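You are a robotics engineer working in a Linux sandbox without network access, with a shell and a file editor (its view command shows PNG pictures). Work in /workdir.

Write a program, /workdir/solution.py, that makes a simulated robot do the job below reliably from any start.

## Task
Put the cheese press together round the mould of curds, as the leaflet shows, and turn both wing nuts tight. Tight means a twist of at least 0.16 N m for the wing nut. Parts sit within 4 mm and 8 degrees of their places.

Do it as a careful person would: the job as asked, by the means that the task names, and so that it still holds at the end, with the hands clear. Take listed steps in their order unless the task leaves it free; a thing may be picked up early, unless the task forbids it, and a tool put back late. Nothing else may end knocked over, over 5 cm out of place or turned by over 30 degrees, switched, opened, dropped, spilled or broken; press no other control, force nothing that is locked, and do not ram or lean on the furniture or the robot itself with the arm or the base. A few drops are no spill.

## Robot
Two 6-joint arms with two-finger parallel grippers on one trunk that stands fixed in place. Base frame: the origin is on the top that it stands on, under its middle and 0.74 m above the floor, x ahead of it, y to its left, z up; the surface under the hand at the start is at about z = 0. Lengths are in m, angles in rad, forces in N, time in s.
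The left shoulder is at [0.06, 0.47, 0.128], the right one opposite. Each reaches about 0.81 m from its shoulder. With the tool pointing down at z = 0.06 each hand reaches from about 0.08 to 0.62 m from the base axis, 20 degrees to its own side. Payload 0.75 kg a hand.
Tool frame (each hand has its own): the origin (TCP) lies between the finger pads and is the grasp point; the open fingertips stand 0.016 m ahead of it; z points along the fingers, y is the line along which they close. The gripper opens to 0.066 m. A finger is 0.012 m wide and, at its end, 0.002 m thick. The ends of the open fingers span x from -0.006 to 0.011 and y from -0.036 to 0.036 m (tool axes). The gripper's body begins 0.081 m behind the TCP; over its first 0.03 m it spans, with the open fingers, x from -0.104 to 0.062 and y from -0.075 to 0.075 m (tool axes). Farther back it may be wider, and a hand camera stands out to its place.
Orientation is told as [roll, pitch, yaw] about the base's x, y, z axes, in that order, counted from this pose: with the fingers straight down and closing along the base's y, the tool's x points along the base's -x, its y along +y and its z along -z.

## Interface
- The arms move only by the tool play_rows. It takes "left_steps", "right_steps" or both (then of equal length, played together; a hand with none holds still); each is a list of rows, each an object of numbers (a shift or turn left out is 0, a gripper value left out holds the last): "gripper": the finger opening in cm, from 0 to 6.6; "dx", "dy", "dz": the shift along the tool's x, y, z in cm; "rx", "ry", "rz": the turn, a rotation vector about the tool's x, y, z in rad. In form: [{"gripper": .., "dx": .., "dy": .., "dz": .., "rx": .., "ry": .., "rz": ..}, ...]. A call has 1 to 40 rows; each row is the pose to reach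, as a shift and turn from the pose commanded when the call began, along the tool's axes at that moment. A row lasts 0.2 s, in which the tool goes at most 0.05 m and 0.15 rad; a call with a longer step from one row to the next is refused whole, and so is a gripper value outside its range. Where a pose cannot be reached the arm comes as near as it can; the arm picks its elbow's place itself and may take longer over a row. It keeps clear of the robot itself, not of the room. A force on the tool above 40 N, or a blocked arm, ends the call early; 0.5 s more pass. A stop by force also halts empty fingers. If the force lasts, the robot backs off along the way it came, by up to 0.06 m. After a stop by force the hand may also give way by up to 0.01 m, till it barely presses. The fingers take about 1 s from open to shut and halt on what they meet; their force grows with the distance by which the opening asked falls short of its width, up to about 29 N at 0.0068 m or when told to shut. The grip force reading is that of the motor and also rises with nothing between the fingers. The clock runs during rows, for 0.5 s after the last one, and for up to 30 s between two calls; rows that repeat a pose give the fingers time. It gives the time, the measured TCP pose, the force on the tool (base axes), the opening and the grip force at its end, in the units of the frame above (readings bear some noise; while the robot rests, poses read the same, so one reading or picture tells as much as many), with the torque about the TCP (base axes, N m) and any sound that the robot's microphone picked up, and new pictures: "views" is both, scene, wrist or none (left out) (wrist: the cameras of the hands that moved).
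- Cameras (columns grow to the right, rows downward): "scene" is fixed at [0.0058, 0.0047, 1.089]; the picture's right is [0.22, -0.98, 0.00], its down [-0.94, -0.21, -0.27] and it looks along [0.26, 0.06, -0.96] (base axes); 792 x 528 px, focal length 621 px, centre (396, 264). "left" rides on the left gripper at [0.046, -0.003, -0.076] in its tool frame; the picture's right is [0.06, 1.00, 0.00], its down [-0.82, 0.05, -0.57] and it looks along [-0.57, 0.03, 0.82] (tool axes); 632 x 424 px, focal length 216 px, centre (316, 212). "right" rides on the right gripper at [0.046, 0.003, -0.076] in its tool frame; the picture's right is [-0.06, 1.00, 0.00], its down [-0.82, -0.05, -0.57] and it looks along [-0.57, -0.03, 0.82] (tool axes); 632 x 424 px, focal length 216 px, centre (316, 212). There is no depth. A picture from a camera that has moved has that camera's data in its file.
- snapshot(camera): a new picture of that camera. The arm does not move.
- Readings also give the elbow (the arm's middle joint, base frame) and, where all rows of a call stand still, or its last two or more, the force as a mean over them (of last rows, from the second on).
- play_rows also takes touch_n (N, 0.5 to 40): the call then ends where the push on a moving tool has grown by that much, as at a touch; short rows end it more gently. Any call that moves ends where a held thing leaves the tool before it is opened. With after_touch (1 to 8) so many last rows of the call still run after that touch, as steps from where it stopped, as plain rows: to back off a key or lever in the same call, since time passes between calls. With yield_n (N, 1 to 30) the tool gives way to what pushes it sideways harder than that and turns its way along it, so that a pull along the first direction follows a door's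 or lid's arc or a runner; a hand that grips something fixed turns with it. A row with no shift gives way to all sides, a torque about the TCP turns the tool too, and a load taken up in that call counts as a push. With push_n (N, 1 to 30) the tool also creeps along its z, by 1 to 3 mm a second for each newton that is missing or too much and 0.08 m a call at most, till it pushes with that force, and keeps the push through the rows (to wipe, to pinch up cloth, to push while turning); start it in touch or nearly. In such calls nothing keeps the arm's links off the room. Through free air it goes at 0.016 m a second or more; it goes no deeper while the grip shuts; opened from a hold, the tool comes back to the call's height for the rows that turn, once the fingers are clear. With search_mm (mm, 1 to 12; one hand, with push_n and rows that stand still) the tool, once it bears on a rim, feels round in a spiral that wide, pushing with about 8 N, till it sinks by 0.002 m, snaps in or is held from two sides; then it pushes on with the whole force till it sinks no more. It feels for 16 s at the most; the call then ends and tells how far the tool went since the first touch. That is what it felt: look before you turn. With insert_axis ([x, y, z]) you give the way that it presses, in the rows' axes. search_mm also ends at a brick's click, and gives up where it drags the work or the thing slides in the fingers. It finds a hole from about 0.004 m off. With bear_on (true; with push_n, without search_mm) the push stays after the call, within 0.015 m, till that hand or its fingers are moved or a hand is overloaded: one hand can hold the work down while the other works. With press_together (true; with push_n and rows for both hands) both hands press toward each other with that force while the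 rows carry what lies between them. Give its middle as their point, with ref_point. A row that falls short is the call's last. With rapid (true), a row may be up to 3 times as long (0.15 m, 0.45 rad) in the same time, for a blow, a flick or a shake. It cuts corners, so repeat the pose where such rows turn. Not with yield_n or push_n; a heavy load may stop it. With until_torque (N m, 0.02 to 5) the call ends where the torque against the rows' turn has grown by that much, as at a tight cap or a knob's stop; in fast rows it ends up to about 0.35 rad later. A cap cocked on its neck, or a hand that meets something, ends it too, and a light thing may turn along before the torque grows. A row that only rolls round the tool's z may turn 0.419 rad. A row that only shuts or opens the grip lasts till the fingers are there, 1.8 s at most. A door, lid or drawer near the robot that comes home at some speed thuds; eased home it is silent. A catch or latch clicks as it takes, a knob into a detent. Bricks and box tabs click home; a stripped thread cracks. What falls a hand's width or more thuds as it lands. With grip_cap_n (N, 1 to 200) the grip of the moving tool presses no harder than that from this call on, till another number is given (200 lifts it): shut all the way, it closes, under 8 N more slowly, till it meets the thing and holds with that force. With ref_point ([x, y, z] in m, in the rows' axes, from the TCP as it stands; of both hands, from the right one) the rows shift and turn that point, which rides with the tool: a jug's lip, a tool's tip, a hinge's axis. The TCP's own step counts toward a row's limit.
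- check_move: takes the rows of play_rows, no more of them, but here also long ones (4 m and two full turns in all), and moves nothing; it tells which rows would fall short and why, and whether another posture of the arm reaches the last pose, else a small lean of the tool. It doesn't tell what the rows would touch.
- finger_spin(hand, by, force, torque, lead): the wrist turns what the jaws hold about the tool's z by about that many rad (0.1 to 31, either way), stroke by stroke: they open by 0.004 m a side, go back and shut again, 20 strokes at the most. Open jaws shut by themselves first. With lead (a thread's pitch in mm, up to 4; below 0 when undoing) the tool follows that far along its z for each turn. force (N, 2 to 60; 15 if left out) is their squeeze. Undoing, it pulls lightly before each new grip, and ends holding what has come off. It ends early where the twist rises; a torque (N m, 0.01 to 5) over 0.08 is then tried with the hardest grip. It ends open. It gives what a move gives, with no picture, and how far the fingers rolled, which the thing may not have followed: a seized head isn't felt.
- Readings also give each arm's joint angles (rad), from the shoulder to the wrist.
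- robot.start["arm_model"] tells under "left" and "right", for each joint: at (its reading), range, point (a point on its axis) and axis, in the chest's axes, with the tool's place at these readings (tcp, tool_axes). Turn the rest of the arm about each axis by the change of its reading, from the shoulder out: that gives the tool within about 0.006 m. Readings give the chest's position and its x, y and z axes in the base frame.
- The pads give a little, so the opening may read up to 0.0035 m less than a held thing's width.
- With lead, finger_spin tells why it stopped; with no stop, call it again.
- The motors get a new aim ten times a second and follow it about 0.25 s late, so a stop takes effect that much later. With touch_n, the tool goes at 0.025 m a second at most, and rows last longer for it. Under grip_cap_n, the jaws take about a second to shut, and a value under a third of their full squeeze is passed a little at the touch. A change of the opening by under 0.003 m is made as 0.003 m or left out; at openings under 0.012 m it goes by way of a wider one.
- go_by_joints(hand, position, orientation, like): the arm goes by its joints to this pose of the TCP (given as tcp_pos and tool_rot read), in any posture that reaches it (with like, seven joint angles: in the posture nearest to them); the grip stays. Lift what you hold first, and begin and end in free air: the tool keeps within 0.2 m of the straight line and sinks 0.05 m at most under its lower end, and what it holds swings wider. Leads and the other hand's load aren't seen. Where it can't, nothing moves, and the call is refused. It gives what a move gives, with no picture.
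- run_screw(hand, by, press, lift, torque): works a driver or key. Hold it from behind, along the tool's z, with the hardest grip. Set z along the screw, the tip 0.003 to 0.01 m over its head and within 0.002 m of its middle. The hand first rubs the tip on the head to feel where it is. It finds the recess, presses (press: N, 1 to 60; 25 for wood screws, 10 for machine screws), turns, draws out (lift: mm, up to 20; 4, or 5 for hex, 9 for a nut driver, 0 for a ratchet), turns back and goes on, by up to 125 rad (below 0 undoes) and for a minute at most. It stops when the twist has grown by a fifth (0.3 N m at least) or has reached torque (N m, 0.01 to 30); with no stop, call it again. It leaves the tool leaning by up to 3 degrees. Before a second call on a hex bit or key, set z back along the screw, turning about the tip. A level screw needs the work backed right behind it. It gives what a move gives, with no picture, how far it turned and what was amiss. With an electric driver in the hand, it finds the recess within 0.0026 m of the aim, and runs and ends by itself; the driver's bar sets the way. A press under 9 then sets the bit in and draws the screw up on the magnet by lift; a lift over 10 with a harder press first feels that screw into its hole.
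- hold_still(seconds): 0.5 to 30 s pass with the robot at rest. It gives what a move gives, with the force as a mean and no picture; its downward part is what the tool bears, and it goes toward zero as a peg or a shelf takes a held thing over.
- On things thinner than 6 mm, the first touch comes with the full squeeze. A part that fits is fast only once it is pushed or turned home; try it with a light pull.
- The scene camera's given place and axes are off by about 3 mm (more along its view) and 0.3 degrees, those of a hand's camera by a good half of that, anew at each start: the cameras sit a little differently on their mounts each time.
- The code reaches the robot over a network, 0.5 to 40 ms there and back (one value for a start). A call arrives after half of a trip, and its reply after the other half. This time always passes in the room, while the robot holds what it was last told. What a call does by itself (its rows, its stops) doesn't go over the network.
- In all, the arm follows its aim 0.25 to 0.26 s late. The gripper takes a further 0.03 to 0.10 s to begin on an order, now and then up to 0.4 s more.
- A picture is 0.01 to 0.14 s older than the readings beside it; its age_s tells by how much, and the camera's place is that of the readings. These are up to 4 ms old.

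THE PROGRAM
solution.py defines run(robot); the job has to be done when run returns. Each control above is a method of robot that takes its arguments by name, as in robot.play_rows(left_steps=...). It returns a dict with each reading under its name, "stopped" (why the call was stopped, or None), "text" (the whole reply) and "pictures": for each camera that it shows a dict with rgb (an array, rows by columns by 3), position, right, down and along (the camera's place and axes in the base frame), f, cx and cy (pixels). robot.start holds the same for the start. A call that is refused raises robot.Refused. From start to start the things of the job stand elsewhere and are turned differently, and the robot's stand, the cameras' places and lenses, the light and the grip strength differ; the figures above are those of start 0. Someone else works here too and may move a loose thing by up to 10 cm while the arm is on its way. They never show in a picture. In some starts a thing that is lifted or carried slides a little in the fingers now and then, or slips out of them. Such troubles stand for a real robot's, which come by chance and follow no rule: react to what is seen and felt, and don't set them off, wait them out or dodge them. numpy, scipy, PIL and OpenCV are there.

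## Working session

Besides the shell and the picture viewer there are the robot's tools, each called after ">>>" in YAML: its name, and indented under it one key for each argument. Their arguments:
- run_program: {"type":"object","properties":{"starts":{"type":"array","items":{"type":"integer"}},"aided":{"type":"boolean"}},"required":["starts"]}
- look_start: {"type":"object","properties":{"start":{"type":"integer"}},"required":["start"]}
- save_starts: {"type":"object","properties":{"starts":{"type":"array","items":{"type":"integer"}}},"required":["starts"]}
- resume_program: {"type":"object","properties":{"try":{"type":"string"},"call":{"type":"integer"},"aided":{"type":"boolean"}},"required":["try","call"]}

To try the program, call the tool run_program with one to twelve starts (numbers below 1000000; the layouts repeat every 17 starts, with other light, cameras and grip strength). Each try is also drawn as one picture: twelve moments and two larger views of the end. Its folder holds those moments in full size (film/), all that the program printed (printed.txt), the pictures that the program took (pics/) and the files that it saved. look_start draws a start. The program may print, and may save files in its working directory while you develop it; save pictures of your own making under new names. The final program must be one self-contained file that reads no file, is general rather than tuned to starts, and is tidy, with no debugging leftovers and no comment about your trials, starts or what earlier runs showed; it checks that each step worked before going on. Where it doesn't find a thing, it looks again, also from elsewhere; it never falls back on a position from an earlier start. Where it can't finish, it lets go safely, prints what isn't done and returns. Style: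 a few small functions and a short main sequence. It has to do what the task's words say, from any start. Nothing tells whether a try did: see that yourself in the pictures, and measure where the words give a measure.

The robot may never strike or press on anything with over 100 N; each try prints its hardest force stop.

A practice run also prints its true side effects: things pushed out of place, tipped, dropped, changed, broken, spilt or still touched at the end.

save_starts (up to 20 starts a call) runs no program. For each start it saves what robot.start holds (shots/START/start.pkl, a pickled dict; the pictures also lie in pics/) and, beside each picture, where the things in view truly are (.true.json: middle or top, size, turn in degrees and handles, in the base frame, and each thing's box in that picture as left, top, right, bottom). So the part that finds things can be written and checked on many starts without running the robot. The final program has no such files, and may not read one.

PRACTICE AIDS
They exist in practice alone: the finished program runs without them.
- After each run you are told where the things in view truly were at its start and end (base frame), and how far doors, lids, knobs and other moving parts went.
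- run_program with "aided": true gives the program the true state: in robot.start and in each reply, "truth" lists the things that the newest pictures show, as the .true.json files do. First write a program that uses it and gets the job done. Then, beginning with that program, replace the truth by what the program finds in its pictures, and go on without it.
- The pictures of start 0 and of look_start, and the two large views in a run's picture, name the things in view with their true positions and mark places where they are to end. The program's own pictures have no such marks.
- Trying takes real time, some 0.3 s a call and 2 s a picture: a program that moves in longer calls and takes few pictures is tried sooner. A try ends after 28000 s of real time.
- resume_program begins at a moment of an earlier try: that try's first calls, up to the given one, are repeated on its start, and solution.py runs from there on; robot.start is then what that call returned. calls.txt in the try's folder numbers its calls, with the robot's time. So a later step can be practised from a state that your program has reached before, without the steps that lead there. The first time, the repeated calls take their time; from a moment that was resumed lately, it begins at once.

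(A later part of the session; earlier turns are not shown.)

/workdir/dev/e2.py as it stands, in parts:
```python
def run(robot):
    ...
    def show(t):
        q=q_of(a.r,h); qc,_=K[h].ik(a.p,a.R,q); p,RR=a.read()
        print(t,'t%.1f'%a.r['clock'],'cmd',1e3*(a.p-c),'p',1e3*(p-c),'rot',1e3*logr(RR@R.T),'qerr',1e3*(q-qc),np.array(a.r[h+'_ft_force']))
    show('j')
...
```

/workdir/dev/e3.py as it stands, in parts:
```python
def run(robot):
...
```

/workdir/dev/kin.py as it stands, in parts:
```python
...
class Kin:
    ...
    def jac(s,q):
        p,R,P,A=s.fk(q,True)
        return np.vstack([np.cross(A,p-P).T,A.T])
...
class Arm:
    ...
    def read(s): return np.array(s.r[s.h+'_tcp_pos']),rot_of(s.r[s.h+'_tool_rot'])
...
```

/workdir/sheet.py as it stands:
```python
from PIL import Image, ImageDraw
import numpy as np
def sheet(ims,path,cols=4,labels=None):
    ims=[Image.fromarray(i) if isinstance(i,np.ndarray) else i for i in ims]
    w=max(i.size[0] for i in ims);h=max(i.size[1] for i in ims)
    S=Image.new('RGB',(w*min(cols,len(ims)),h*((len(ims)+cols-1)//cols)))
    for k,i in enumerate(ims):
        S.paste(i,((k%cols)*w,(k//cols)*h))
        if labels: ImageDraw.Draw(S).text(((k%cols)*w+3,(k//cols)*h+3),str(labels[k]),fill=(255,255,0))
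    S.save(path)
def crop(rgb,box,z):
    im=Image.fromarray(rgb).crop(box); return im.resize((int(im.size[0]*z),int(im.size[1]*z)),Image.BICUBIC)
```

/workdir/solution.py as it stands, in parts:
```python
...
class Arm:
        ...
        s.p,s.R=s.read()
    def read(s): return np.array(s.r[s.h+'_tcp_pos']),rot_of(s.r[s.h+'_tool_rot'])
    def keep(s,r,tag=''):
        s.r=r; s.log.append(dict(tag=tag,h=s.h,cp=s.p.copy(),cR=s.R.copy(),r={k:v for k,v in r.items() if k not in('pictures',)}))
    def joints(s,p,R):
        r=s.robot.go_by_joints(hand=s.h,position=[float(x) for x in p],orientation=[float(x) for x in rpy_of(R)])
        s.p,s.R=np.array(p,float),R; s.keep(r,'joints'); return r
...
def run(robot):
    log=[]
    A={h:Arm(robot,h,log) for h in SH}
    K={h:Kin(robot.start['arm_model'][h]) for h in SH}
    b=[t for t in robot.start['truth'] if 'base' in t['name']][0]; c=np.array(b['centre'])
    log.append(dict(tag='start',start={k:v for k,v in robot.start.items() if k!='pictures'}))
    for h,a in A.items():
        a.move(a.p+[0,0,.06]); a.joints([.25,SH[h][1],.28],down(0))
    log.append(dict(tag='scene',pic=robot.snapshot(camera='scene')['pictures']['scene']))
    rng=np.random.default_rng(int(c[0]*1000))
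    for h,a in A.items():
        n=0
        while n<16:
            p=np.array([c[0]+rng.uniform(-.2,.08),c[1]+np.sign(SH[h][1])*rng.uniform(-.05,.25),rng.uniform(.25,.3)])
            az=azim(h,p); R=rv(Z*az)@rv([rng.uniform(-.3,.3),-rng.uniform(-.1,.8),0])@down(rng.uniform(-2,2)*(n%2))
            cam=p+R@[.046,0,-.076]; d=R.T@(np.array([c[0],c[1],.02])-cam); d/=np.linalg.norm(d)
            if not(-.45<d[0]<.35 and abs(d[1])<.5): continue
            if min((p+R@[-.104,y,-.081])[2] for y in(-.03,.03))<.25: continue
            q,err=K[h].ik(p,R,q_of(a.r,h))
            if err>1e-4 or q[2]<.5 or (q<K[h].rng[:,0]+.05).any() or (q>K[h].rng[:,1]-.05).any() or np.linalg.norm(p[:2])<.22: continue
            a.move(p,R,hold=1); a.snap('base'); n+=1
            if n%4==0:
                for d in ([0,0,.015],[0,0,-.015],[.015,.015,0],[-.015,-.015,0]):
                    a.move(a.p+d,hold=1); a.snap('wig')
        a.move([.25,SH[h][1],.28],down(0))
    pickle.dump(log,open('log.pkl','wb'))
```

```bash
cd /workdir; mkdir -p src; cat > src/a_geo.py <<'EOF'
"""Puts the cheese press together as its leaflet shows and turns both wing nuts tight.

Every part is modelled as a few convex solids.  The same models serve to find the parts in the
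pictures, to calibrate the arms and to plan moves that touch nothing.  Poses are 4 x 4 matrices.
"""
import itertools

import cv2
import numpy as np
from numpy.linalg import inv, norm
from scipy.ndimage import gaussian_filter1d
from scipy.optimize import least_squares
from scipy.spatial import ConvexHull

MM = 0.001
DEG = np.pi / 180
X, Y, Z = np.eye(3)
DOWN = np.diag([-1.0, 1.0, -1.0])


class Setback(Exception):
    """A step did not work out; it may be tried again."""


# ---------------------------------------------------------------- geometry

def turn(vector):
    return cv2.Rodrigues(np.asarray(vector, float))[0]


def turn_vector(R):
    axis = np.array([R[2, 1] - R[1, 2], R[0, 2] - R[2, 0], R[1, 0] - R[0, 1]]) / 2
    angle = np.arctan2(norm(axis), (np.trace(R) - 1) / 2)
    return cv2.Rodrigues(R)[0].ravel() if angle > 3 else axis / np.sinc(angle / np.pi)


def pose(position=(0, 0, 0), R=None):
    T = np.eye(4)
    T[:3, 3] = position
    if R is not None:
        T[:3, :3] = R
    return T


def upright(position, yaw=0.0):
    return pose(position, turn(Z * yaw))


def moved(T, shift=(0, 0, 0), spin=(0, 0, 0)):
    """T shifted, and turned about its own origin, both along the outer axes."""
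    return pose(T[:3, 3] + shift, turn(spin) @ T[:3, :3])


def change(A, B):
    """The shift and the turn that take pose A to pose B."""
    return np.r_[B[:3, 3] - A[:3, 3], turn_vector(B[:3, :3] @ A[:3, :3].T)]


def between(A, B, step=0.03, swing=0.1):
    """Evenly spaced poses after A up to B."""
    d = change(A, B)
    n = int(max(1, np.ceil(norm(d[:3]) / step), np.ceil(norm(d[3:]) / swing)))
    return [moved(A, d[:3] * k / n, d[3:] * k / n) for k in range(1, n + 1)]


def apply(T, points):
    return np.asarray(points) @ T[:3, :3].T + T[:3, 3]


def unit(vector):
    return vector / norm(vector)


def wrap(angle, period=2 * np.pi):
    return (angle + period / 2) % period - period / 2


def bearing(vector):
    return np.arctan2(vector[1], vector[0])


def lean(T):
    """The angle between a pose's z axis and the vertical."""
    return np.arccos(np.clip(T[2, 2], -1, 1))


def levelled(T, height):
    return upright([T[0, 3], T[1, 3], height], bearing(T[:, 0]))


EOF
cat > src/b_shapes.py <<'EOF'
# ---------------------------------------------------------------- the parts (lengths in mm)

# Colours as log(red / green) and log(blue / green) relative to the table, with their spreads.
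COLOURS = {
    "table": (0.0, 0.0, 0.09, 0.08), "wood": (0.42, -0.18, 0.13, 0.16),
    "dark wood": (0.56, -0.05, 0.16, 0.14), "tin": (0.12, 0.22, 0.16, 0.10),
    "blue": (-0.40, 0.70, 0.40, 0.30), "white": (0.27, 0.10, 0.11, 0.13),
    "cream": (0.31, -0.02, 0.10, 0.13), "red": (1.40, 0.08, 0.55, 0.30),
    "brass": (0.36, -0.75, 0.20, 0.42), "steel": (0.20, 0.20, 0.16, 0.12),
}


class Solid:
    """A convex piece of a part.  A hole only shows its outline; it hides and blocks nothing."""

    def __init__(self, corners, colour=None, hole=False):
        self.corners = np.array(corners, float) * MM
        self.colour, self.hole = colour, hole
        if not hole:
            self.planes = np.unique(ConvexHull(self.corners).equations.round(7), axis=0)


def ring(radius, z, at=(0, 0)):
    a = np.linspace(0, 2 * np.pi, 48 if radius > 20 else 24, endpoint=False)
    return np.c_[at[0] + radius * np.cos(a), at[1] + radius * np.sin(a), z + 0 * a]


def drum(colour, *levels, at=(0, 0)):
    """A round solid through the given (radius, height) levels."""
    return Solid(np.vstack([ring(r, z, at) for r, z in levels]), colour)


def box(colour, xs, ys, zs, hole=False):
    return Solid(list(itertools.product(xs, ys, zs)), colour, hole)


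def mouth(colour, radius, z, at=(0, 0)):
    return Solid(ring(radius, z, at), colour, hole=True)


def finger(side):
    """One finger of the shut gripper, in the tool frame."""
    corners = [(6, 0, 16), (-6, 0, 16), (6, 2, 16), (-6, 2, 16), (20, 0, -45), (-6, 0, -45),
               (20, 36, -45), (-6, 36, -45)]
    return Solid(np.array(corners) * [1, side, 1], "black")


ROD_X, ROD_TOP, BOARD_TOP = 88 * MM, 199 * MM, 25 * MM
RODS = [drum("steel" if z0 > 150 else None, (3.9, z0), (3.9, z1), at=(x, 0)) for x in (-88, 88)
        for z0, z1 in ((27, 70), (70, 115), (115, 160))] + \
       [drum("steel", (3.9, 160), (3.9, 198), (3, 199), at=(x, 0)) for x in (-88, 88)]
BASE = [box("wood", (-111.8, 111.8), (-71.8, 71.8), (0, 25))] + RODS + \
       [drum("steel", (8.6, 25), (8.6, 26.5), at=(x, 0)) for x in (-88, 88)] + \
       [drum("dark wood", (3.5, 25), (3.5, 32.4), at=(x, y)) for x in (-47.3, 47.3) for y in (-47.3, 47.3)]
FINGERS = {side: [finger(side)] for side in (1, -1)}


EOF
cat > src/c_sight.py <<'EOF'
# ---------------------------------------------------------------- pictures

def sample(image, pixels):
    pixels = pixels.astype(np.float32)
    return cv2.remap(image, pixels[..., 0], pixels[..., 1], cv2.INTER_LINEAR, borderMode=cv2.BORDER_REPLICATE)


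def camera_pose(picture):
    axes = np.array([picture["right"], picture["down"], picture["along"]], float).T
    return pose(picture["position"], turn(cv2.Rodrigues(axes)[0]))


class View:
    """A picture, the pose of its camera, and the things that are known to stand in front of it."""

    def __init__(self, picture, T=None, front=(), table=None):
        self.T = camera_pose(picture) if T is None else T
        self.front = list(front)
        self.f, self.centre = picture["f"], np.array([picture["cx"], picture["cy"]]) - 0.5
        self.image = np.asarray(picture["rgb"], np.float32)
        self.size = np.array(self.image.shape[1::-1])
        smooth = cv2.GaussianBlur(self.image, (0, 0), 0.7)
        red, green, blue = cv2.split(np.log(smooth + 8))
        a, b, self.light = red - green, blue - green, smooth.max(2)
        if table is None:
            greenish = (a < -0.12) & (abs(b + 0.2) < 0.25) & (abs(self.light - 150) < 85)
            table = np.median(a[greenish]), np.median(b[greenish])
        self.table, self.a, self.b = table, a - table[0], b - table[1]
        self.maps = {}

    def likeness(self, colour):
        """For each pixel, from 0 to 1, how well it matches a colour."""
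        if colour not in self.maps:
            if colour is None:
                like = 0 * self.light
            elif colour == "black":
                like = np.clip((70 - self.light) / 25, 0, 1)
            else:
                a, b, wide_a, wide_b = COLOURS[colour]
                like = np.exp(-0.5 * (((self.a - a) / wide_a) ** 2 + ((self.b - b) / wide_b) ** 2) ** 2)
                like *= np.clip((self.light - 18) / 20, 0, 1)
            self.maps[colour] = like.astype(np.float32)
        return self.maps[colour]

    def project(self, points):
        local = apply(inv(self.T), points)
        depth = local[..., 2]
        return self.centre + self.f * local[..., :2] / np.maximum(depth, 1e-4)[..., None], depth

    def rays(self, pixels):
        """Directions through pixels, scaled to a depth of one."""
        flat = (np.asarray(pixels) - self.centre) / self.f
        return np.concatenate([flat, np.ones_like(flat[..., :1])], -1) @ self.T[:3, :3].T

    def shows(self, pixels, border=4):
        return ((pixels > border) & (pixels < self.size - 1 - border)).all(-1)

    def cast(self, pixels, things):
        """The depth and colour of the first solid that each pixel's ray meets."""
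        rays = self.rays(pixels)
        depth, colour = np.full(len(rays), np.inf), np.full(len(rays), "table", object)
        for shape, T in things:
            eye, local = apply(inv(T), self.T[:3, 3]), rays @ T[:3, :3]
            for solid in shape:
                if solid.hole:
                    continue
                slope = local @ solid.planes[:, :3].T + 1e-12
                t = -(solid.planes[:, :3] @ eye + solid.planes[:, 3]) / slope
                enter, leave = np.where(slope < 0, t, 0).max(1), np.where(slope > 0, t, 9).min(1)
                hit = (enter < leave) & (enter < depth)
                depth[hit], colour[hit] = enter[hit], solid.colour
        return depth, colour


class Outline:
    """The visible outline of a shape in a view: points on the shape, pixels, normals, colours."""

    def __init__(self, view, shape, T, others=(), spacing=3.0):
        pieces = [self.trace(view, solid, T, spacing) for solid in shape]
        pieces = [piece for piece in pieces if piece] or [(np.zeros((0, 3)), np.zeros((0, 2)), [], [])]
        points, normals, colours, holes = (np.concatenate(column) for column in zip(*pieces))
        pixels, depth = view.project(apply(T, points))
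        seen = view.shows(pixels)
        behind, beyond = view.cast(pixels + normals, [(shape, T)])
        seen &= (behind > depth - 2.5 * MM) & ((beyond != colours) | (behind > depth + 4 * MM) | (holes > 0))
        for offset in (-2, 3):
            seen &= view.cast(pixels + offset * normals, [*view.front, *others])[0] > depth - 3 * MM
        self.points, self.pixels = points[seen], pixels[seen]
        self.colours = colours[seen]
        self.normals = normals[seen] * np.where(holes[seen] > 0, -1, 1)[:, None]

    @staticmethod
    def trace(view, solid, T, spacing):
        pixels, depth = view.project(apply(T, solid.corners))
        if depth.min() < 0.012:
            return None
        order = cv2.convexHull(pixels.astype(np.float32), returnPoints=False).ravel()
        order = np.r_[order, order[0]]
        sides = np.diff(pixels[order], axis=0)
        lengths = norm(sides, axis=1) + 1e-9
        n = int(np.clip(lengths.sum() / spacing, 6, 160))
        at = np.interp((np.arange(n) + 0.5) / n * lengths.sum(), np.r_[0, lengths.cumsum()], np.arange(len(order)))
        k, share = at.astype(int), at % 1
        a, b = order[k], order[k + 1]
        share = (share * depth[a] / (share * depth[a] + (1 - share) * depth[b]))[:, None]
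        normals = sides[k][:, ::-1] * [1, -1] / lengths[k, None]
        points = solid.corners[a] * (1 - share) + solid.corners[b] * share
        return points, normals, np.full(n, solid.colour, object), np.full(n, solid.hole)

    def along(self, view, pixels):
        """How well pixels (one row for each outline point) match that point's colour."""
        like = np.zeros(pixels.shape[:2], np.float32)
        for colour in set(self.colours):
            rows = self.colours == colour
            like[rows] = sample(view.likeness(colour), pixels[rows])
        return like

    def edges(self, view, reach):
        """How far along each normal the picture's edge lies, and how much to trust it."""
        steps = np.arange(-reach - 2.5, reach + 2.6, 0.5)
        line = self.pixels[:, None] + steps[:, None] * self.normals[:, None]
        side = self.normals[:, None, ::-1] * [1, -1]
        profile = sum(sample(view.image, line + k * side) for k in (-1, 0, 1)) / 3
        slope = norm(gaussian_filter1d(profile, 1.2, axis=1, order=1), axis=2)
        like = self.along(view, line)
        inside, outside = np.roll(like, 4, 1), np.roll(like, -4, 1)
        trust = np.clip(slope / 6, 0, 1) * np.clip(0.2 + 0.2 * inside + inside - outside, 0.02, 1)
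        peak = (slope >= np.roll(slope, 1, 1)) & (slope > np.roll(slope, -1, 1)) & (abs(steps) <= reach)
        best = (peak * trust * slope ** 0.5 * np.exp(-0.5 * (steps / reach) ** 2)).argmax(1).clip(1, len(steps) - 2)
        rows = np.arange(len(best))
        before, at, after = (slope[rows, best + k] for k in (-1, 0, 1))
        fine = np.clip(0.5 * (before - after) / np.minimum(before - 2 * at + after, -1e-6), -1, 1)
        return steps[best] + fine / 2, (peak * trust)[rows, best]


class Fit:
    """A shape's pose refined till its outline lies on the picture's edges.

    spread is how far the first guess may be off (three shifts, three turns).  support tells which
    share of the outline was found; information is what the picture alone says about the pose.
    """

    def __init__(self, view, shape, T, spread, others=(), reaches=(6, 4, 2.5, 2)):
        guess, prior = T, np.diag(1 / np.asarray(spread, float) ** 2)
        self.T, self.support, self.count, self.information = T, 0.0, 0, np.zeros((6, 6))
        for reach in reaches:
            outline = Outline(view, shape, T, others)
            if len(outline.points) < 6:
                return
            offsets, trust = outline.edges(view, reach)
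            for _ in range(4):
                miss, slopes = self.linearise(view, outline, T)
                miss = offsets - miss
                weight = trust / (1 + (miss / max(0.5, reach / 4)) ** 2) / 0.4 ** 2
                self.information = slopes.T @ (slopes * weight[:, None])
                step = np.linalg.solve(self.information + prior, slopes.T @ (weight * miss) + prior @ change(T, guess))
                T = moved(T, step[:3], step[3:])
        self.T, self.count = T, len(miss)
        self.support = float(np.mean((abs(miss) < 1) * np.clip(trust / 0.35, 0, 1)))

    @staticmethod
    def linearise(view, outline, T):
        points = apply(T, outline.points)
        pixels, depth = view.project(points)
        flat = (pixels - view.centre) / view.f
        pull = np.c_[outline.normals, -(outline.normals * flat).sum(1)] * (view.f / depth)[:, None] @ view.T[:3, :3].T
        return ((pixels - outline.pixels) * outline.normals).sum(1), np.c_[pull, np.cross(points - T[:3, 3], pull)]


def best_shift(view, shape, T, reach, others=()):
    """The shift in the picture, up to reach pixels, that lays the outline best on its colours."""
    outline = Outline(view, shape, T, others, spacing=5)
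    if len(outline.points) < 6:
        return np.zeros(2)
    steps = np.linspace(-reach, reach, 2 * min(int(reach), 22) + 1)
    shifts = np.array(list(itertools.product(steps, steps)))
    band = 1.5 + steps[1] - steps[0]
    inside, outside = (outline.along(view, (outline.pixels + k * outline.normals)[:, None] + shifts)
                       for k in (-band, band))
    return shifts[((inside - outside).mean(0) - 0.03 * (norm(shifts, axis=1) / reach) ** 2).argmax()]


EOF
cat > src/d_arm.py <<'EOF'
# ---------------------------------------------------------------- the arms

UPPER_ARM, FOREARM, HAND = np.array([0.0596, 0.3]), 0.3, 0.1997
JOINT_RANGE = np.array([[-3.02, -1.75, 0.42, -3.0, -1.75, -3.0], [3.02, 1.19, 3.03, 3.0, 2.14, 3.0]])
# How far each joint trails its aim while it turns up and while it turns down (rad).
TRAIL = np.array([[-7, 2, -3, -2.5, -2, -6], [7, 25, 19, 2.5, 8, 6]]) * 1e-3
OPEN = 0.066


def read_turn(angles):
    roll, pitch, yaw = angles
    return turn(Z * yaw) @ turn(Y * pitch) @ turn(X * roll) @ DOWN


def turn_angles(R):
    R = R @ DOWN
    return [float(a) for a in (np.arctan2(R[2, 1], R[2, 2]), -np.arcsin(R[2, 0]), np.arctan2(R[1, 0], R[0, 0]))]


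class Arm:
    """One arm: its kinematics as calibrated, its camera, and moves that allow for joint friction."""

    def __init__(self, robot, side):
        self.robot, self.side = robot, side
        self.sign = 1 if side == "left" else -1
        start = robot.start
        self.shoulder = np.array(start["arm_model"][side]["point"][1]) + Z * start["chest position"][2]
        self.offset, self.sag = np.zeros(6), np.array([0.003, 0.008, 0.008])
        self.table = View(start["pictures"][side]).table
        self.trail, self.load = TRAIL.copy(), 0.0
        self.take(start)
        self.aim = self.q.copy()
        self.mount = inv(self.forward(self.q)) @ camera_pose(start["pictures"][side])

    # kinematics

    def forward(self, q):
        R = turn(Z * q[0])
        elbow = self.shoulder + R @ turn(Y * q[1]) @ [UPPER_ARM[0], 0, UPPER_ARM[1]]
        R = R @ turn(Y * (q[1] + q[2]))
        wrist = elbow + FOREARM * R[:, 2]
        R = R @ turn(Z * q[3]) @ turn(Y * q[4]) @ turn(Z * q[5])
        return pose(wrist + HAND * R[:, 2], R)

    def inverse(self, T):
        """The elbow-up joint angles for a pose; beyond its reach the elbow comes out straight."""
        wrist = T[:3, 3] - HAND * T[:3, 2] - self.shoulder
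        upper, kink = norm(UPPER_ARM), np.arctan2(*UPPER_ARM)
        bend = np.arccos(np.clip((wrist @ wrist - upper ** 2 - FOREARM ** 2) / (2 * upper * FOREARM), -1, 1))
        rise = np.arctan2(norm(wrist[:2]), wrist[2]) - np.arctan2(FOREARM * np.sin(bend), upper + FOREARM * np.cos(bend))
        R = turn(-Y * (rise + bend)) @ turn(-Z * bearing(wrist)) @ T[:3, :3]
        return np.array([bearing(wrist), rise - kink, bend + kink, np.arctan2(R[1, 2], R[0, 2]),
                         np.arccos(np.clip(R[2, 2], -1, 1)), np.arctan2(R[2, 1], -R[2, 0])])

    def error(self, q):
        """How far the true joint angles lie from the readings: fixed offsets and sag under weight."""
        upper = UPPER_ARM @ [np.cos(q[1]), np.sin(q[1])]
        fore, hand = FOREARM * np.sin(q[1] + q[2]), HAND * np.sin(q[1] + q[2] + q[4])
        torque = 9.81 * np.cumsum([(0.34 + self.load) * hand, (1.32 + self.load) * fore, (2.1 + self.load) * upper])
        return self.offset + np.insert(self.sag * torque[::-1], [0, 2, 3], 0)

    def solve(self, T):
        """The readings at which the hand truly has pose T."""
        true = self.inverse(T)
        return true - self.error(true - self.error(true))

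    def reaches(self, T):
        q = self.solve(T)
        return bool((q > JOINT_RANGE[0]).all() and (q < JOINT_RANGE[1]).all() and q[4] > 0.2)

    @property
    def hand(self):
        return self.forward(self.q + self.error(self.q))

    # readings and pictures

    def take(self, reply):
        side = self.side
        self.q = self.inverse(pose(reply[side + "_tcp_pos"], read_turn(reply[side + "_tool_rot"])))
        self.gap = reply[side + "_finger_gap"]
        self.force, self.torque = np.array(reply[side + "_ft_force"]), np.array(reply[side + "_torque"])

    def fingers(self, hand, gap):
        return [(shape, hand @ pose(Y * side * gap / 2)) for side, shape in FINGERS.items()]

    def look(self):
        picture = self.robot.snapshot(camera=self.side)["pictures"][self.side]
        hand = self.hand
        return View(picture, hand @ self.mount, self.fingers(hand, self.gap), self.table)

    # moves

    def reset(self, T):
        """Goes to T through free air by the joints, which makes the robot's aim known."""
        aim = self.solve(T)
        goal = self.forward(aim)
        self.take(self.robot.go_by_joints(hand=self.side, position=goal[:3, 3].tolist(),
                                          orientation=turn_angles(goal[:3, :3])))
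        self.aim, self.trail = aim, TRAIL.copy()

    def play(self, aims, gap=None, **options):
        """Plays rows through the given joint aims; returns why the robot stopped early, if it did."""
        for first in range(0, len(aims), 40):
            back, rows = inv(self.forward(self.aim)), []
            for aim in aims[first:first + 40]:
                step = back @ self.forward(aim)
                values = np.r_[step[:3, 3] * 100, turn_vector(step[:3, :3])].tolist()
                rows.append(dict(zip(("dx", "dy", "dz", "rx", "ry", "rz"), values)))
                if gap is not None:
                    rows[-1]["gripper"] = float(gap * 100)
            reply = self.robot.play_rows(**{self.side + "_steps": rows}, **options)
            self.take(reply)
            self.aim = aim
            if reply["stopped"]:
                self.aim = self.q - self.trail.mean(0)
                return reply["stopped"]
        return None

    def follow(self, poses, gap=None, learn=True, **options):
        """Moves the hand through true poses, aiming each joint ahead by as much as it trails."""
        start = last = self.q
        aims, trail = [], self.q - self.aim
        for T in poses:
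            q = self.solve(T)
            way = np.where(abs(q - last) < 4e-4, 0, np.sign(q - last))
            trail = np.select([way > 0, way < 0], self.trail, trail)
            aims.append(q - trail)
            last = q
        stopped = self.play(aims, gap, **options)
        if learn and not stopped:
            edge = np.where(way > 0, *self.trail)
            slid = (way != 0) & (abs(self.q - start) > 1.2e-3)
            stuck = (way != 0) & ~slid & (abs(last - self.q) > 8e-4)
            self.trail += np.select([slid, stuck], [1.0, 0.7], 0) * (self.q - self.aim - edge)
        return stopped

    def settle(self, T, within=0.5 * MM, tries=6):
        """Corrects the hand's pose till it lies that near to T."""
        for _ in range(tries):
            miss = change(self.hand, T)
            if norm(miss[:3]) < within and norm(miss[3:]) < within * 14:
                return
            self.follow([T])

    def go(self, T, within=None, gap=None, step=0.03):
        stopped = self.follow(between(self.hand, T, step), gap)
        if within and not stopped:
            self.settle(T, within)
        return stopped


EOF
cat > build.sh <<'EOF'
#!/bin/bash
# usage: build.sh [dev files...]
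cat src/*.py > lib.py
cat lib.py "$@" > solution.py
EOF
chmod +x build.sh; ./build.sh
cat > dbg.py <<'EOF'
from lib import *
from sheet import *
import pickle, glob
np.set_printoptions(precision=2,suppress=True,linewidth=200)
def overlay(view,items,z=3,box=None,pad=12,others=()):
    rgb=view.image.astype(np.uint8)
    P=[Outline(view,s,T,others).pixels for s,T in items]
    if box is None:
        A=np.vstack(P+[np.zeros((0,2))]); 
        if len(A)==0: A=np.array([[200,50],[430,250]])
        lo=np.maximum(A.min(0)-pad,0).astype(int);hi=np.minimum(A.max(0)+pad,view.size).astype(int);box=(*lo,*hi)
    if z>20: z=z/max(box[2]-box[0],box[3]-box[1])
    im=np.array(crop(rgb,box,z))
    for p,col in zip(P,[(255,0,255),(255,255,0),(0,255,255),(255,128,0)]*9):
        for u in p:
            x,y=np.round((u+.5-box[:2])*z-.5).astype(int); cv2.circle(im,(int(x),int(y)),1,col,-1)
    return im
class Fake:
    def __init__(s,start): s.start=start
def shot(s): return pickle.load(open(f'shots/{s}/start.pkl','rb'))
EOF
cat > an9.py <<'EOF'
from dbg import *
# finger silhouette lines
ims=[]
for s in (3,8):
  for h in('left','right'):
    d=shot(s); a=Arm(Fake(d),h); v=View(d['pictures'][h],a.mount)
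    print(a.q, np.array(d[h+'_joint angles']))
    ims.append(overlay(v,a.fingers(np.eye(4),.066),z=1.25,box=(0,130,632,424)))
sheet(ims,'v/a.png',2)
EOF
python3 an9.py
```

```text
[-0.67 -0.02  1.61 -0.    1.57 -0.67] [ 0.67 -0.02  0.    1.61  0.    1.57  0.67]
[ 0.93  0.42  1.01 -0.    1.74  0.92] [0.93 0.42 0.   1.01 0.   1.74 0.92]
[-0.92  0.34  1.14  0.    1.69 -0.91] [0.92 0.34 0.   1.14 0.   1.69 0.91]
[ 0.9   0.25  1.26 -0.    1.65  0.9 ] [0.9  0.25 0.   1.26 0.   1.65 0.89]
```

View /workdir/v/a.png

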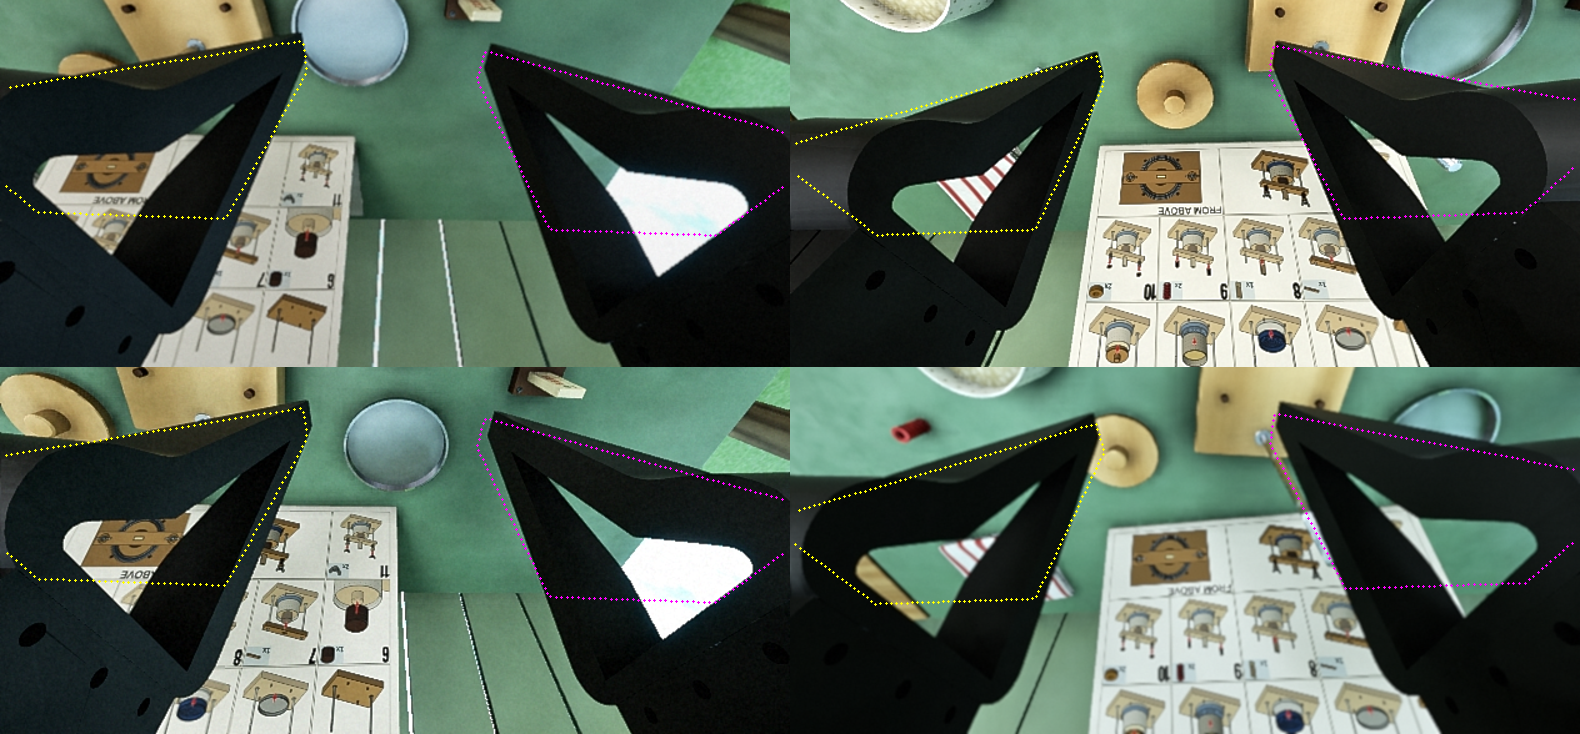

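```bash
cd /workdir; cat >> dbg.py <<'EOF'
def hull_dist(view,solid,T,px):
    P,d=view.project(apply(T,solid.corners))
    if d.min()<.012: return np.full(len(px),99.)
    H=P[cv2.convexHull(P.astype(np.float32),returnPoints=False).ravel()]; S=np.roll(H,-1,0)-H; N=S[:,::-1]*[1,-1]/(norm(S,axis=1)[:,None]+1e-12)
    N=N[norm(S,axis=1)>1e-3];H=H[norm(S,axis=1)>1e-3]
    return (px@N.T-(H*N).sum(1)).max(1)
def fit_shape(make,g,free,cases,rounds=5,reaches=(6,4,2.5,2),sig=3.,verbose=True):
    """cases: (view,T0,spread,others)"""
    g=dict(g); Ts=[c[1] for c in cases]
    for it in range(rounds):
        shape=make(g); alt=[make({**g,k:g[k]+.05}) for k in free]; Hs=np.eye(len(free))/sig**2; bs=0; sup=[]
        for i,(v,T0,sp,oth) in enumerate(cases):
            f=Fit(v,shape,T0,sp,oth,reaches); T=Ts[i]=f.T; sup.append(f.support)
            o=Outline(v,shape,T,oth)
            if len(o.points)<6: continue
            off,tr=o.edges(v,3 if it<rounds-2 else 2); px=o.pixels+off[:,None]*o.normals
            idx=np.abs([hull_dist(v,s,T,o.pixels) for s in shape]).argmin(0)
            def res(sh,T):
                r=np.zeros(len(px))
                for j in set(idx): r[idx==j]=hull_dist(v,sh[j],T,px[idx==j])
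                return r
            r=res(shape,T); w=np.sqrt(tr/(1+(r/(1 if it<rounds-2 else .5))**2))/.4
            Jx=np.array([(res(shape,moved(T,e[:3],e[3:]))-r)/1e-5 for e in np.eye(6)*1e-5]).T*w[:,None]
            Jg=np.array([(res(a,T)-r)/.05 for a in alt]).T*w[:,None]
            Jx=np.vstack([Jx,np.diag(1/np.array(sp))]);Jg=np.vstack([Jg,np.zeros((6,len(free)))]);r=np.r_[r*w,change(T0,T)/sp]
            Q=Jg-Jx@np.linalg.lstsq(Jx,Jg,rcond=None)[0]; Hs=Hs+Q.T@Q; bs=bs+Q.T@r
        for k,x in zip(free,-np.linalg.solve(Hs,bs)): g[k]+=x
    if verbose: print({k:round(float(g[k]),2) for k in free},'sd',np.sqrt(np.diag(inv(Hs))),'support',np.percentile(sup,[0,50]))
    return g,Ts
EOF
cat > an10.py <<'EOF'
from dbg import *
def make(g):
    out=[]
    for side in(1,-1):
        c=np.array([(g['xa'],g['y0'],16),(g['xb'],g['y0'],16),(g['xa'],g['y0']+2,16),(g['xb'],g['y0']+2,16),(g['xa2'],g['y0'],-15),(g['xb2'],g['y0'],-15),(g['xa2'],g['y2'],-15),(g['xb2'],g['y2'],-15)])
        out.append(Solid((c+[0,33,0])*[1,side,1],'black'))
    return out
cases=[]
for s in range(17):
  for h in('left','right'):
    d=shot(s); a=Arm(Fake(d),h); v=View(d['pictures'][h],a.mount); cases.append((v,np.eye(4),[.002,.002,.002,.004,.004,.004],()))
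g,Ts=fit_shape(make,dict(xa=6.5,xb=-6,y0=.5,xa2=13,xb2=-6,y2=19),['xa','xb','y0','xa2','xb2'],cases,8,(10,6,4,2.5,2))
C=np.array([change(np.eye(4),T) for T in Ts])*1e3
print(C[::2].mean(0),C[1::2].mean(0),C.std(0))
sheet([overlay(cases[i][0],[(make(g),Ts[i])],z=2,box=(120,140,510,260)) for i in(6,7,16,17)],'v/a.png',2)
EOF
python3 an10.py
```

```text
{'xa': 8.98, 'xb': -1.07, 'y0': 0.76, 'xa2': 14.49, 'xb2': -6.3} sd [0.18 0.18 0.02 0.18 0.18] support [0.61 0.65]
[-2.47  0.6   2.79 -2.38  0.32 -1.69] [0.77 0.31 0.57 3.34 0.37 1.02] [2.18 1.1  1.95 3.79 1.83 2.46]
```

View /workdir/v/a.png

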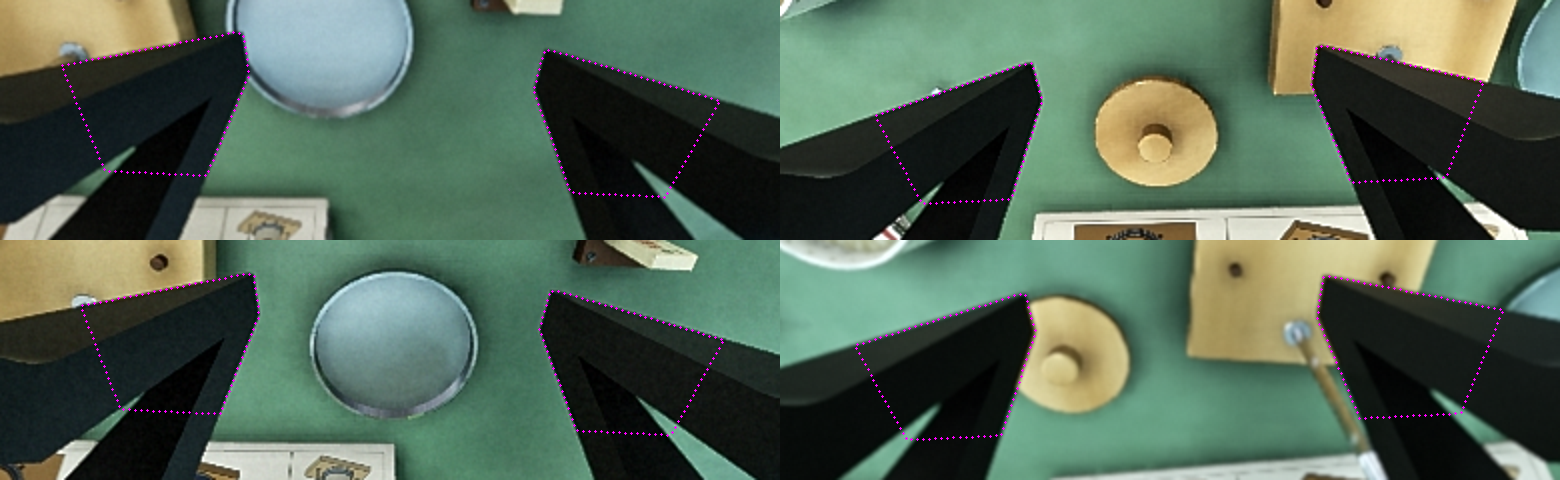

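```bash
cd /workdir; python3 - <<'EOF'
s=open('src/b_shapes.py').read()
a=s.index('def finger(side)'); b=s.index('ROD_X,')
s=s[:a]+'''def finger(side, back, gap=0.0):
    """The last part of one finger, from its tip to that far behind the tool's origin."""
    corners = [(PAD_X + x * (7.6 - 0.17 * z), side * (gap / 2 + y * (10.8 - 0.55 * z)), z)
               for x in (-1, 1) for y in (0, 1) for z in (16, -back)]
    return Solid(corners, "black")


PAD_X = 2.5
'''+s[b:]
s=s.replace("FINGERS = {side: [finger(side)] for side in (1, -1)}","FINGERS = {side: [finger(side, 58)] for side in (1, -1)}")
open('src/b_shapes.py','w').write(s)
s=open('src/d_arm.py').read()
s=s.replace('''    # moves
''','''    # calibration

    def find_mount(self, pictures):
        """Corrects the camera's place on the hand by where the open fingertips show."""
        tips = [finger(side, 15, OPEN / MM) for side in (1, -1)]
        spread = [3 * MM] * 3 + [0.2 * DEG] * 3
        fits = [Fit(View(p, self.mount, table=self.table), tips, np.eye(4), spread, reaches=(12, 8, 4, 2.5, 2))
                for p in pictures]
        shift = np.median([change(np.eye(4), fit.T) for fit in fits], axis=0)
        self.mount = inv(moved(np.eye(4), shift[:3], shift[3:])) @ self.mount

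    # moves
''')
open('src/d_arm.py','w').write(s)
EOF
./build.sh; cat > an11.py <<'EOF'
from dbg import *
D=[]
for run in('005_start4','005_start5','005_start3'):
    LL=pickle.load(open(f'runs/{run}/log.pkl','rb')); st=shot(int(run[-1])); b=[t for t in LL[0]['start']['truth'] if 'base' in t['name']][0]
    B=upright([*b['centre'][:2],0],b['yaw']*DEG)
    for h in('left','right'):
        a=Arm(Fake(st),h); E=[e for e in LL if 'pic' in e and e.get('h')==h]; m0=a.mount.copy()
        ms=[]
        for e in E[:3]: a.mount=m0.copy(); a.find_mount([e['pic']]); ms.append(a.mount[:3,3]*1e3)
        a.mount=m0.copy(); a.find_mount([e['pic'] for e in E[:5]]); print(run,h,*ms)
        obs=[]
        for e in E:
            a.take(e['r']); H=a.hand; v=View(e['pic'],H@a.mount,a.fingers(H,.066),a.table)
            sh=best_shift(v,BASE[:1],B,40); c=v.project(B[:3,3])[0]; r0,r1=unit(v.rays(c)),unit(v.rays(c+sh))
            T=moved(v.T,spin=np.cross(r0,r1))@inv(v.T)@B
            f=Fit(v,BASE,T,[.015]*3+[.05]*3,reaches=(12,8,5,3,2,2))
            if f.support>.55 and f.count>120: obs.append((a.q.copy(),inv(v.T)@f.T,v.T[:3,:3],f.information,f.support,e['tag']))
        D.append((run,h,a,B,obs)); print(len(obs),np.percentile([o[4] for o in obs],[0,50,100]))
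pickle.dump([(r,h,a.mount,B,o) for r,h,a,B,o in D],open('fit11.pkl','wb'))
EOF
time python3 an11.py; cat > an12.py <<'EOF'
from dbg import *
D=pickle.load(open('fit11.pkl','rb'))
arms=[Arm(Fake(shot(int(d[0][-1]))),d[1]) for d in D]
pre=[[np.linalg.cholesky(inv(inv(o[3])+np.diag([.0002]*3+[.001]*3)**2)).T for o in d[4]] for d in D]
def errs(x):
    out=[]
    for i,(a,d) in enumerate(zip(arms,D)):
        y=x[6+15*i:21+15*i]; a.offset=y[:6]; a.sag=x[:3]; M=moved(d[2],y[6:9]+x[3:6],y[9:12]); B=moved(d[3],[*y[12:14],0],Z*y[14]); E=[]
        for o in d[4]:
            a.q=o[0]; E.append(change(a.hand@M@o[1],B))
        out.append(np.array(E))
    return out
sig=np.r_[[.05]*3,[.005]*3,np.tile([.04]*6+[.0007]*3+[.003]*3+[.0005,.0005,.005],6)]
f=lambda x:np.r_[np.concatenate([S@e for P,E in zip(pre,errs(x)) for S,e in zip(P,E)]),x/sig]
r=least_squares(f,np.zeros(96),loss='soft_l1',x_scale=sig,max_nfev=25); x=r.x
print('sag',x[:3]*1e3,'mount',x[3:6]*1e3,np.sqrt(np.diag(inv(r.jac.T@r.jac)))[:6]*1e3)
for i,E in enumerate(errs(x)):
    y=x[6+15*i:21+15*i]; print(np.degrees(y[:6]),y[6:9]*1e3,np.degrees(y[9:12]),'res',np.median(abs(E[:,:3]),0)*1e3,np.degrees(np.median(abs(E[:,3:]),0)))
for i in (0,3):
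  E=errs(x)[i]
  for o,e in list(zip(D[i][4],E))[:14]: print(o[5],o[0],e[:3]*1e3,np.degrees(e[3:]))
EOF
time python3 an12.py | sed 's/  */ /g'
```

```text
005_start4 left [ 45.63  -2.04 -77.47] [ 45.59  -2.07 -77.55] [ 45.58  -2.05 -77.58]
29 [0.64 0.77 0.83]
005_start4 right [ 45.15   2.29 -75.43] [ 47.23   2.63 -75.61] [ 45.26   2.21 -75.51]
23 [0.56 0.65 0.78]
005_start5 left [ 46.62  -2.98 -77.52] [ 46.69  -2.76 -77.51] [ 46.66  -3.03 -77.55]
32 [0.59 0.74 0.83]
005_start5 right [ 44.93   2.82 -79.05] [ 44.9    2.76 -78.99] [ 44.64   2.76 -79.12]
29 [0.56 0.73 0.82]
005_start3 left [ 43.23  -2.41 -74.42] [ 43.27  -2.51 -74.23] [ 43.21  -2.52 -74.18]
30 [0.56 0.68 0.82]
005_start3 right [ 48.04   1.87 -77.59] [ 48.06   1.91 -77.69] [ 47.98   1.8  -77.63]
31 [0.56 0.71 0.78]
sag [ 0.16 -3.47 6.48] mount [ 0.68 -0.67 0.28] [0.09 1.02 1.35 0.36 0.34 0.35]
[-1.05 0.26 0.57 2.6 -0.46 -2.61] [ 0.61 -0.44 0.27] [-0.27 -0.01 0.01] res [0.39 0.31 0.47] [0.23 0.19 0.05]
[-1.65 -0.02 1.23 3.47 1.11 -0.24] [-1.2 -0.04 -0.1 ] [ 0.03 0.34 -0. ] res [0.4 1.7 2.41] [0.31 0.2 0.11]
[ 0.92 -0.02 1.17 -1.97 0.21 -1.08] [ 0. 0.42 -0.19] [-0.13 0.08 -0.03] res [0.19 0.3 0.42] [0.34 0.1 0.05]
[ 1.42 -0.15 1.36 -2.64 -2.26 -0.51] [ 0.39 0.13 -0.14] [ 0.17 -0.13 -0.01] res [0.26 0.32 0.42] [0.29 0.26 0.1 ]
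[ 0.22 -0.2 1.37 -1.17 -0.99 3.44] [ 0.12 0.06 -0.19] [-0.15 -0.04 0.01] res [0.34 0.68 0.71] [0.26 0.26 0.11]
[-0.78 -0.48 1.92 1.92 0.21 -1.05] [ 0.06 -0.13 0.36] [-0.07 0.18 0. ] res [0.49 0.52 2.51] [0.35 0.16 0.22]
base [-0.99 0.2 1.24 -0.18 1.64 0.06] [-0.42 -1.98 1.04] [-0.41 0.61 0.05]
base [-1.14 -0.21 1.7 0.18 1.12 0.87] [-0.84 -1.05 1.83] [-0.11 0.79 0.01]
base [-0.79 -0.26 1.67 -0.28 1.51 0.17] [-1.12 1.21 1.73] [0.23 0.46 0.05]
base [-0.66 -0.23 1.74 -0.29 1.19 -0.57] [-0.22 0.1 0.44] [ 0.16 0.2 -0. ]
wig [-0.66 -0.23 1.7 -0.28 1.24 -0.59] [-0.55 0.17 0.47] [0.09 0.19 0.02]
wig [-0.66 -0.23 1.74 -0.28 1.19 -0.58] [-0.09 0.47 0.14] [0.17 0.09 0.03]
wig [-0.59 -0.22 1.74 -0.32 1.21 -0.51] [-0.03 1.3 0.29] [ 0.26 -0.01 0.06]
wig [-0.65 -0.22 1.74 -0.29 1.19 -0.57] [0.06 0.54 0.3 ] [0.2 0.13 0.03]
base [-0.81 -0.38 1.9 -0.25 0.97 0.17] [-0.44 0.19 0.16] [-0. 0.28 0.11]
base [-1.18 -0.19 1.9 0.46 0.79 -0.98] [ 0.26 -2.13 -0.25] [-0.67 0.17 0.03]
base [-0.93 0.2 1.25 -0.09 1.48 0.03] [-0.5 -1.61 1.32] [-0.33 0.74 -0.28]
base [-0.47 0.2 1.22 -0.3 1.59 -1.39] [-0.26 0.58 1.15] [-1.64 0.3 -0.17]
wig [-0.47 0.21 1.16 -0.29 1.65 -1.41] [ 0.52 0.12 -1.58] [ 0.4 -0.4 0.02]
wig [-0.47 0.21 1.21 -0.3 1.59 -1.4 ] [-0.4 0.3 1.31] [-1.79 0.35 -0.26]
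base [ 1.05 0.18 1.19 0.19 1.66 -0.05] [ 0.02 -0.47 -0.32] [-0.29 0.03 0.15]
base [ 1.24 0.04 1.33 -0.13 1.67 -1.19] [ 0.85 -0.11 0.37] [-0.1 0.29 -0.22]
base [ 1.24 -0.54 1.98 0.19 1.38 -0.16] [ -1.63 -12.23 4.04] [ 3.15 -0.82 1.62]
base [ 0.89 -0.28 1.71 0.22 1.56 0.06] [-0.05 -0.47 -1.02] [ 0.55 -0.34 0.08]
wig [ 0.89 -0.27 1.69 0.22 1.56 0.07] [-0.19 -0.32 -1.5 ] [ 0.58 -0.44 0.05]
wig [ 0.88 -0.21 1.65 0.22 1.56 0.07] [ 0.31 0.11 -1.59] [ 0.51 -0.46 -0.1 ]
wig [ 0.89 -0.26 1.68 0.22 1.56 0.07] [ 0.26 0.13 -1.28] [ 0.68 -0.59 -0.02]
base [ 0.92 0.04 1.47 0.15 1.42 -0.07] [-0.19 0.27 -0.4 ] [ 0.41 -0.09 0.01]
base [ 1.11 -0.61 2.08 0.33 1.35 -1.58] [-0.64 -5.18 5.47] [-0.7 0.17 0.22]
base [ 1.13 -0.04 1.44 -0.06 1.63 0.01] [ 0.26 0.64 -0.42] [ 0.4 -0.49 -0.06]
base [1.05 0.24 1.06 0.22 1.89 0.71] [0.07 0.43 0.2 ] [-0.08 0.3 0.15]
wig [1.05 0.26 0.99 0.22 1.94 0.73] [ 0.87 -0.21 -0.42] [-0.09 0.25 0.01]
wig [1.05 0.25 1.06 0.22 1.88 0.72] [ 0.05 -0.09 -0.27] [-0.23 0.31 0.12]
wig [1.04 0.3 0.96 0.22 1.92 0.72] [ 0.37 0.27 -0.81] [ 0.02 0.06 -0.01]
real	0m14.138s
user	0m13.831s
sys	0m0.642s

real	0m40.273s
user	0m42.697s
sys	0m0.077s
```

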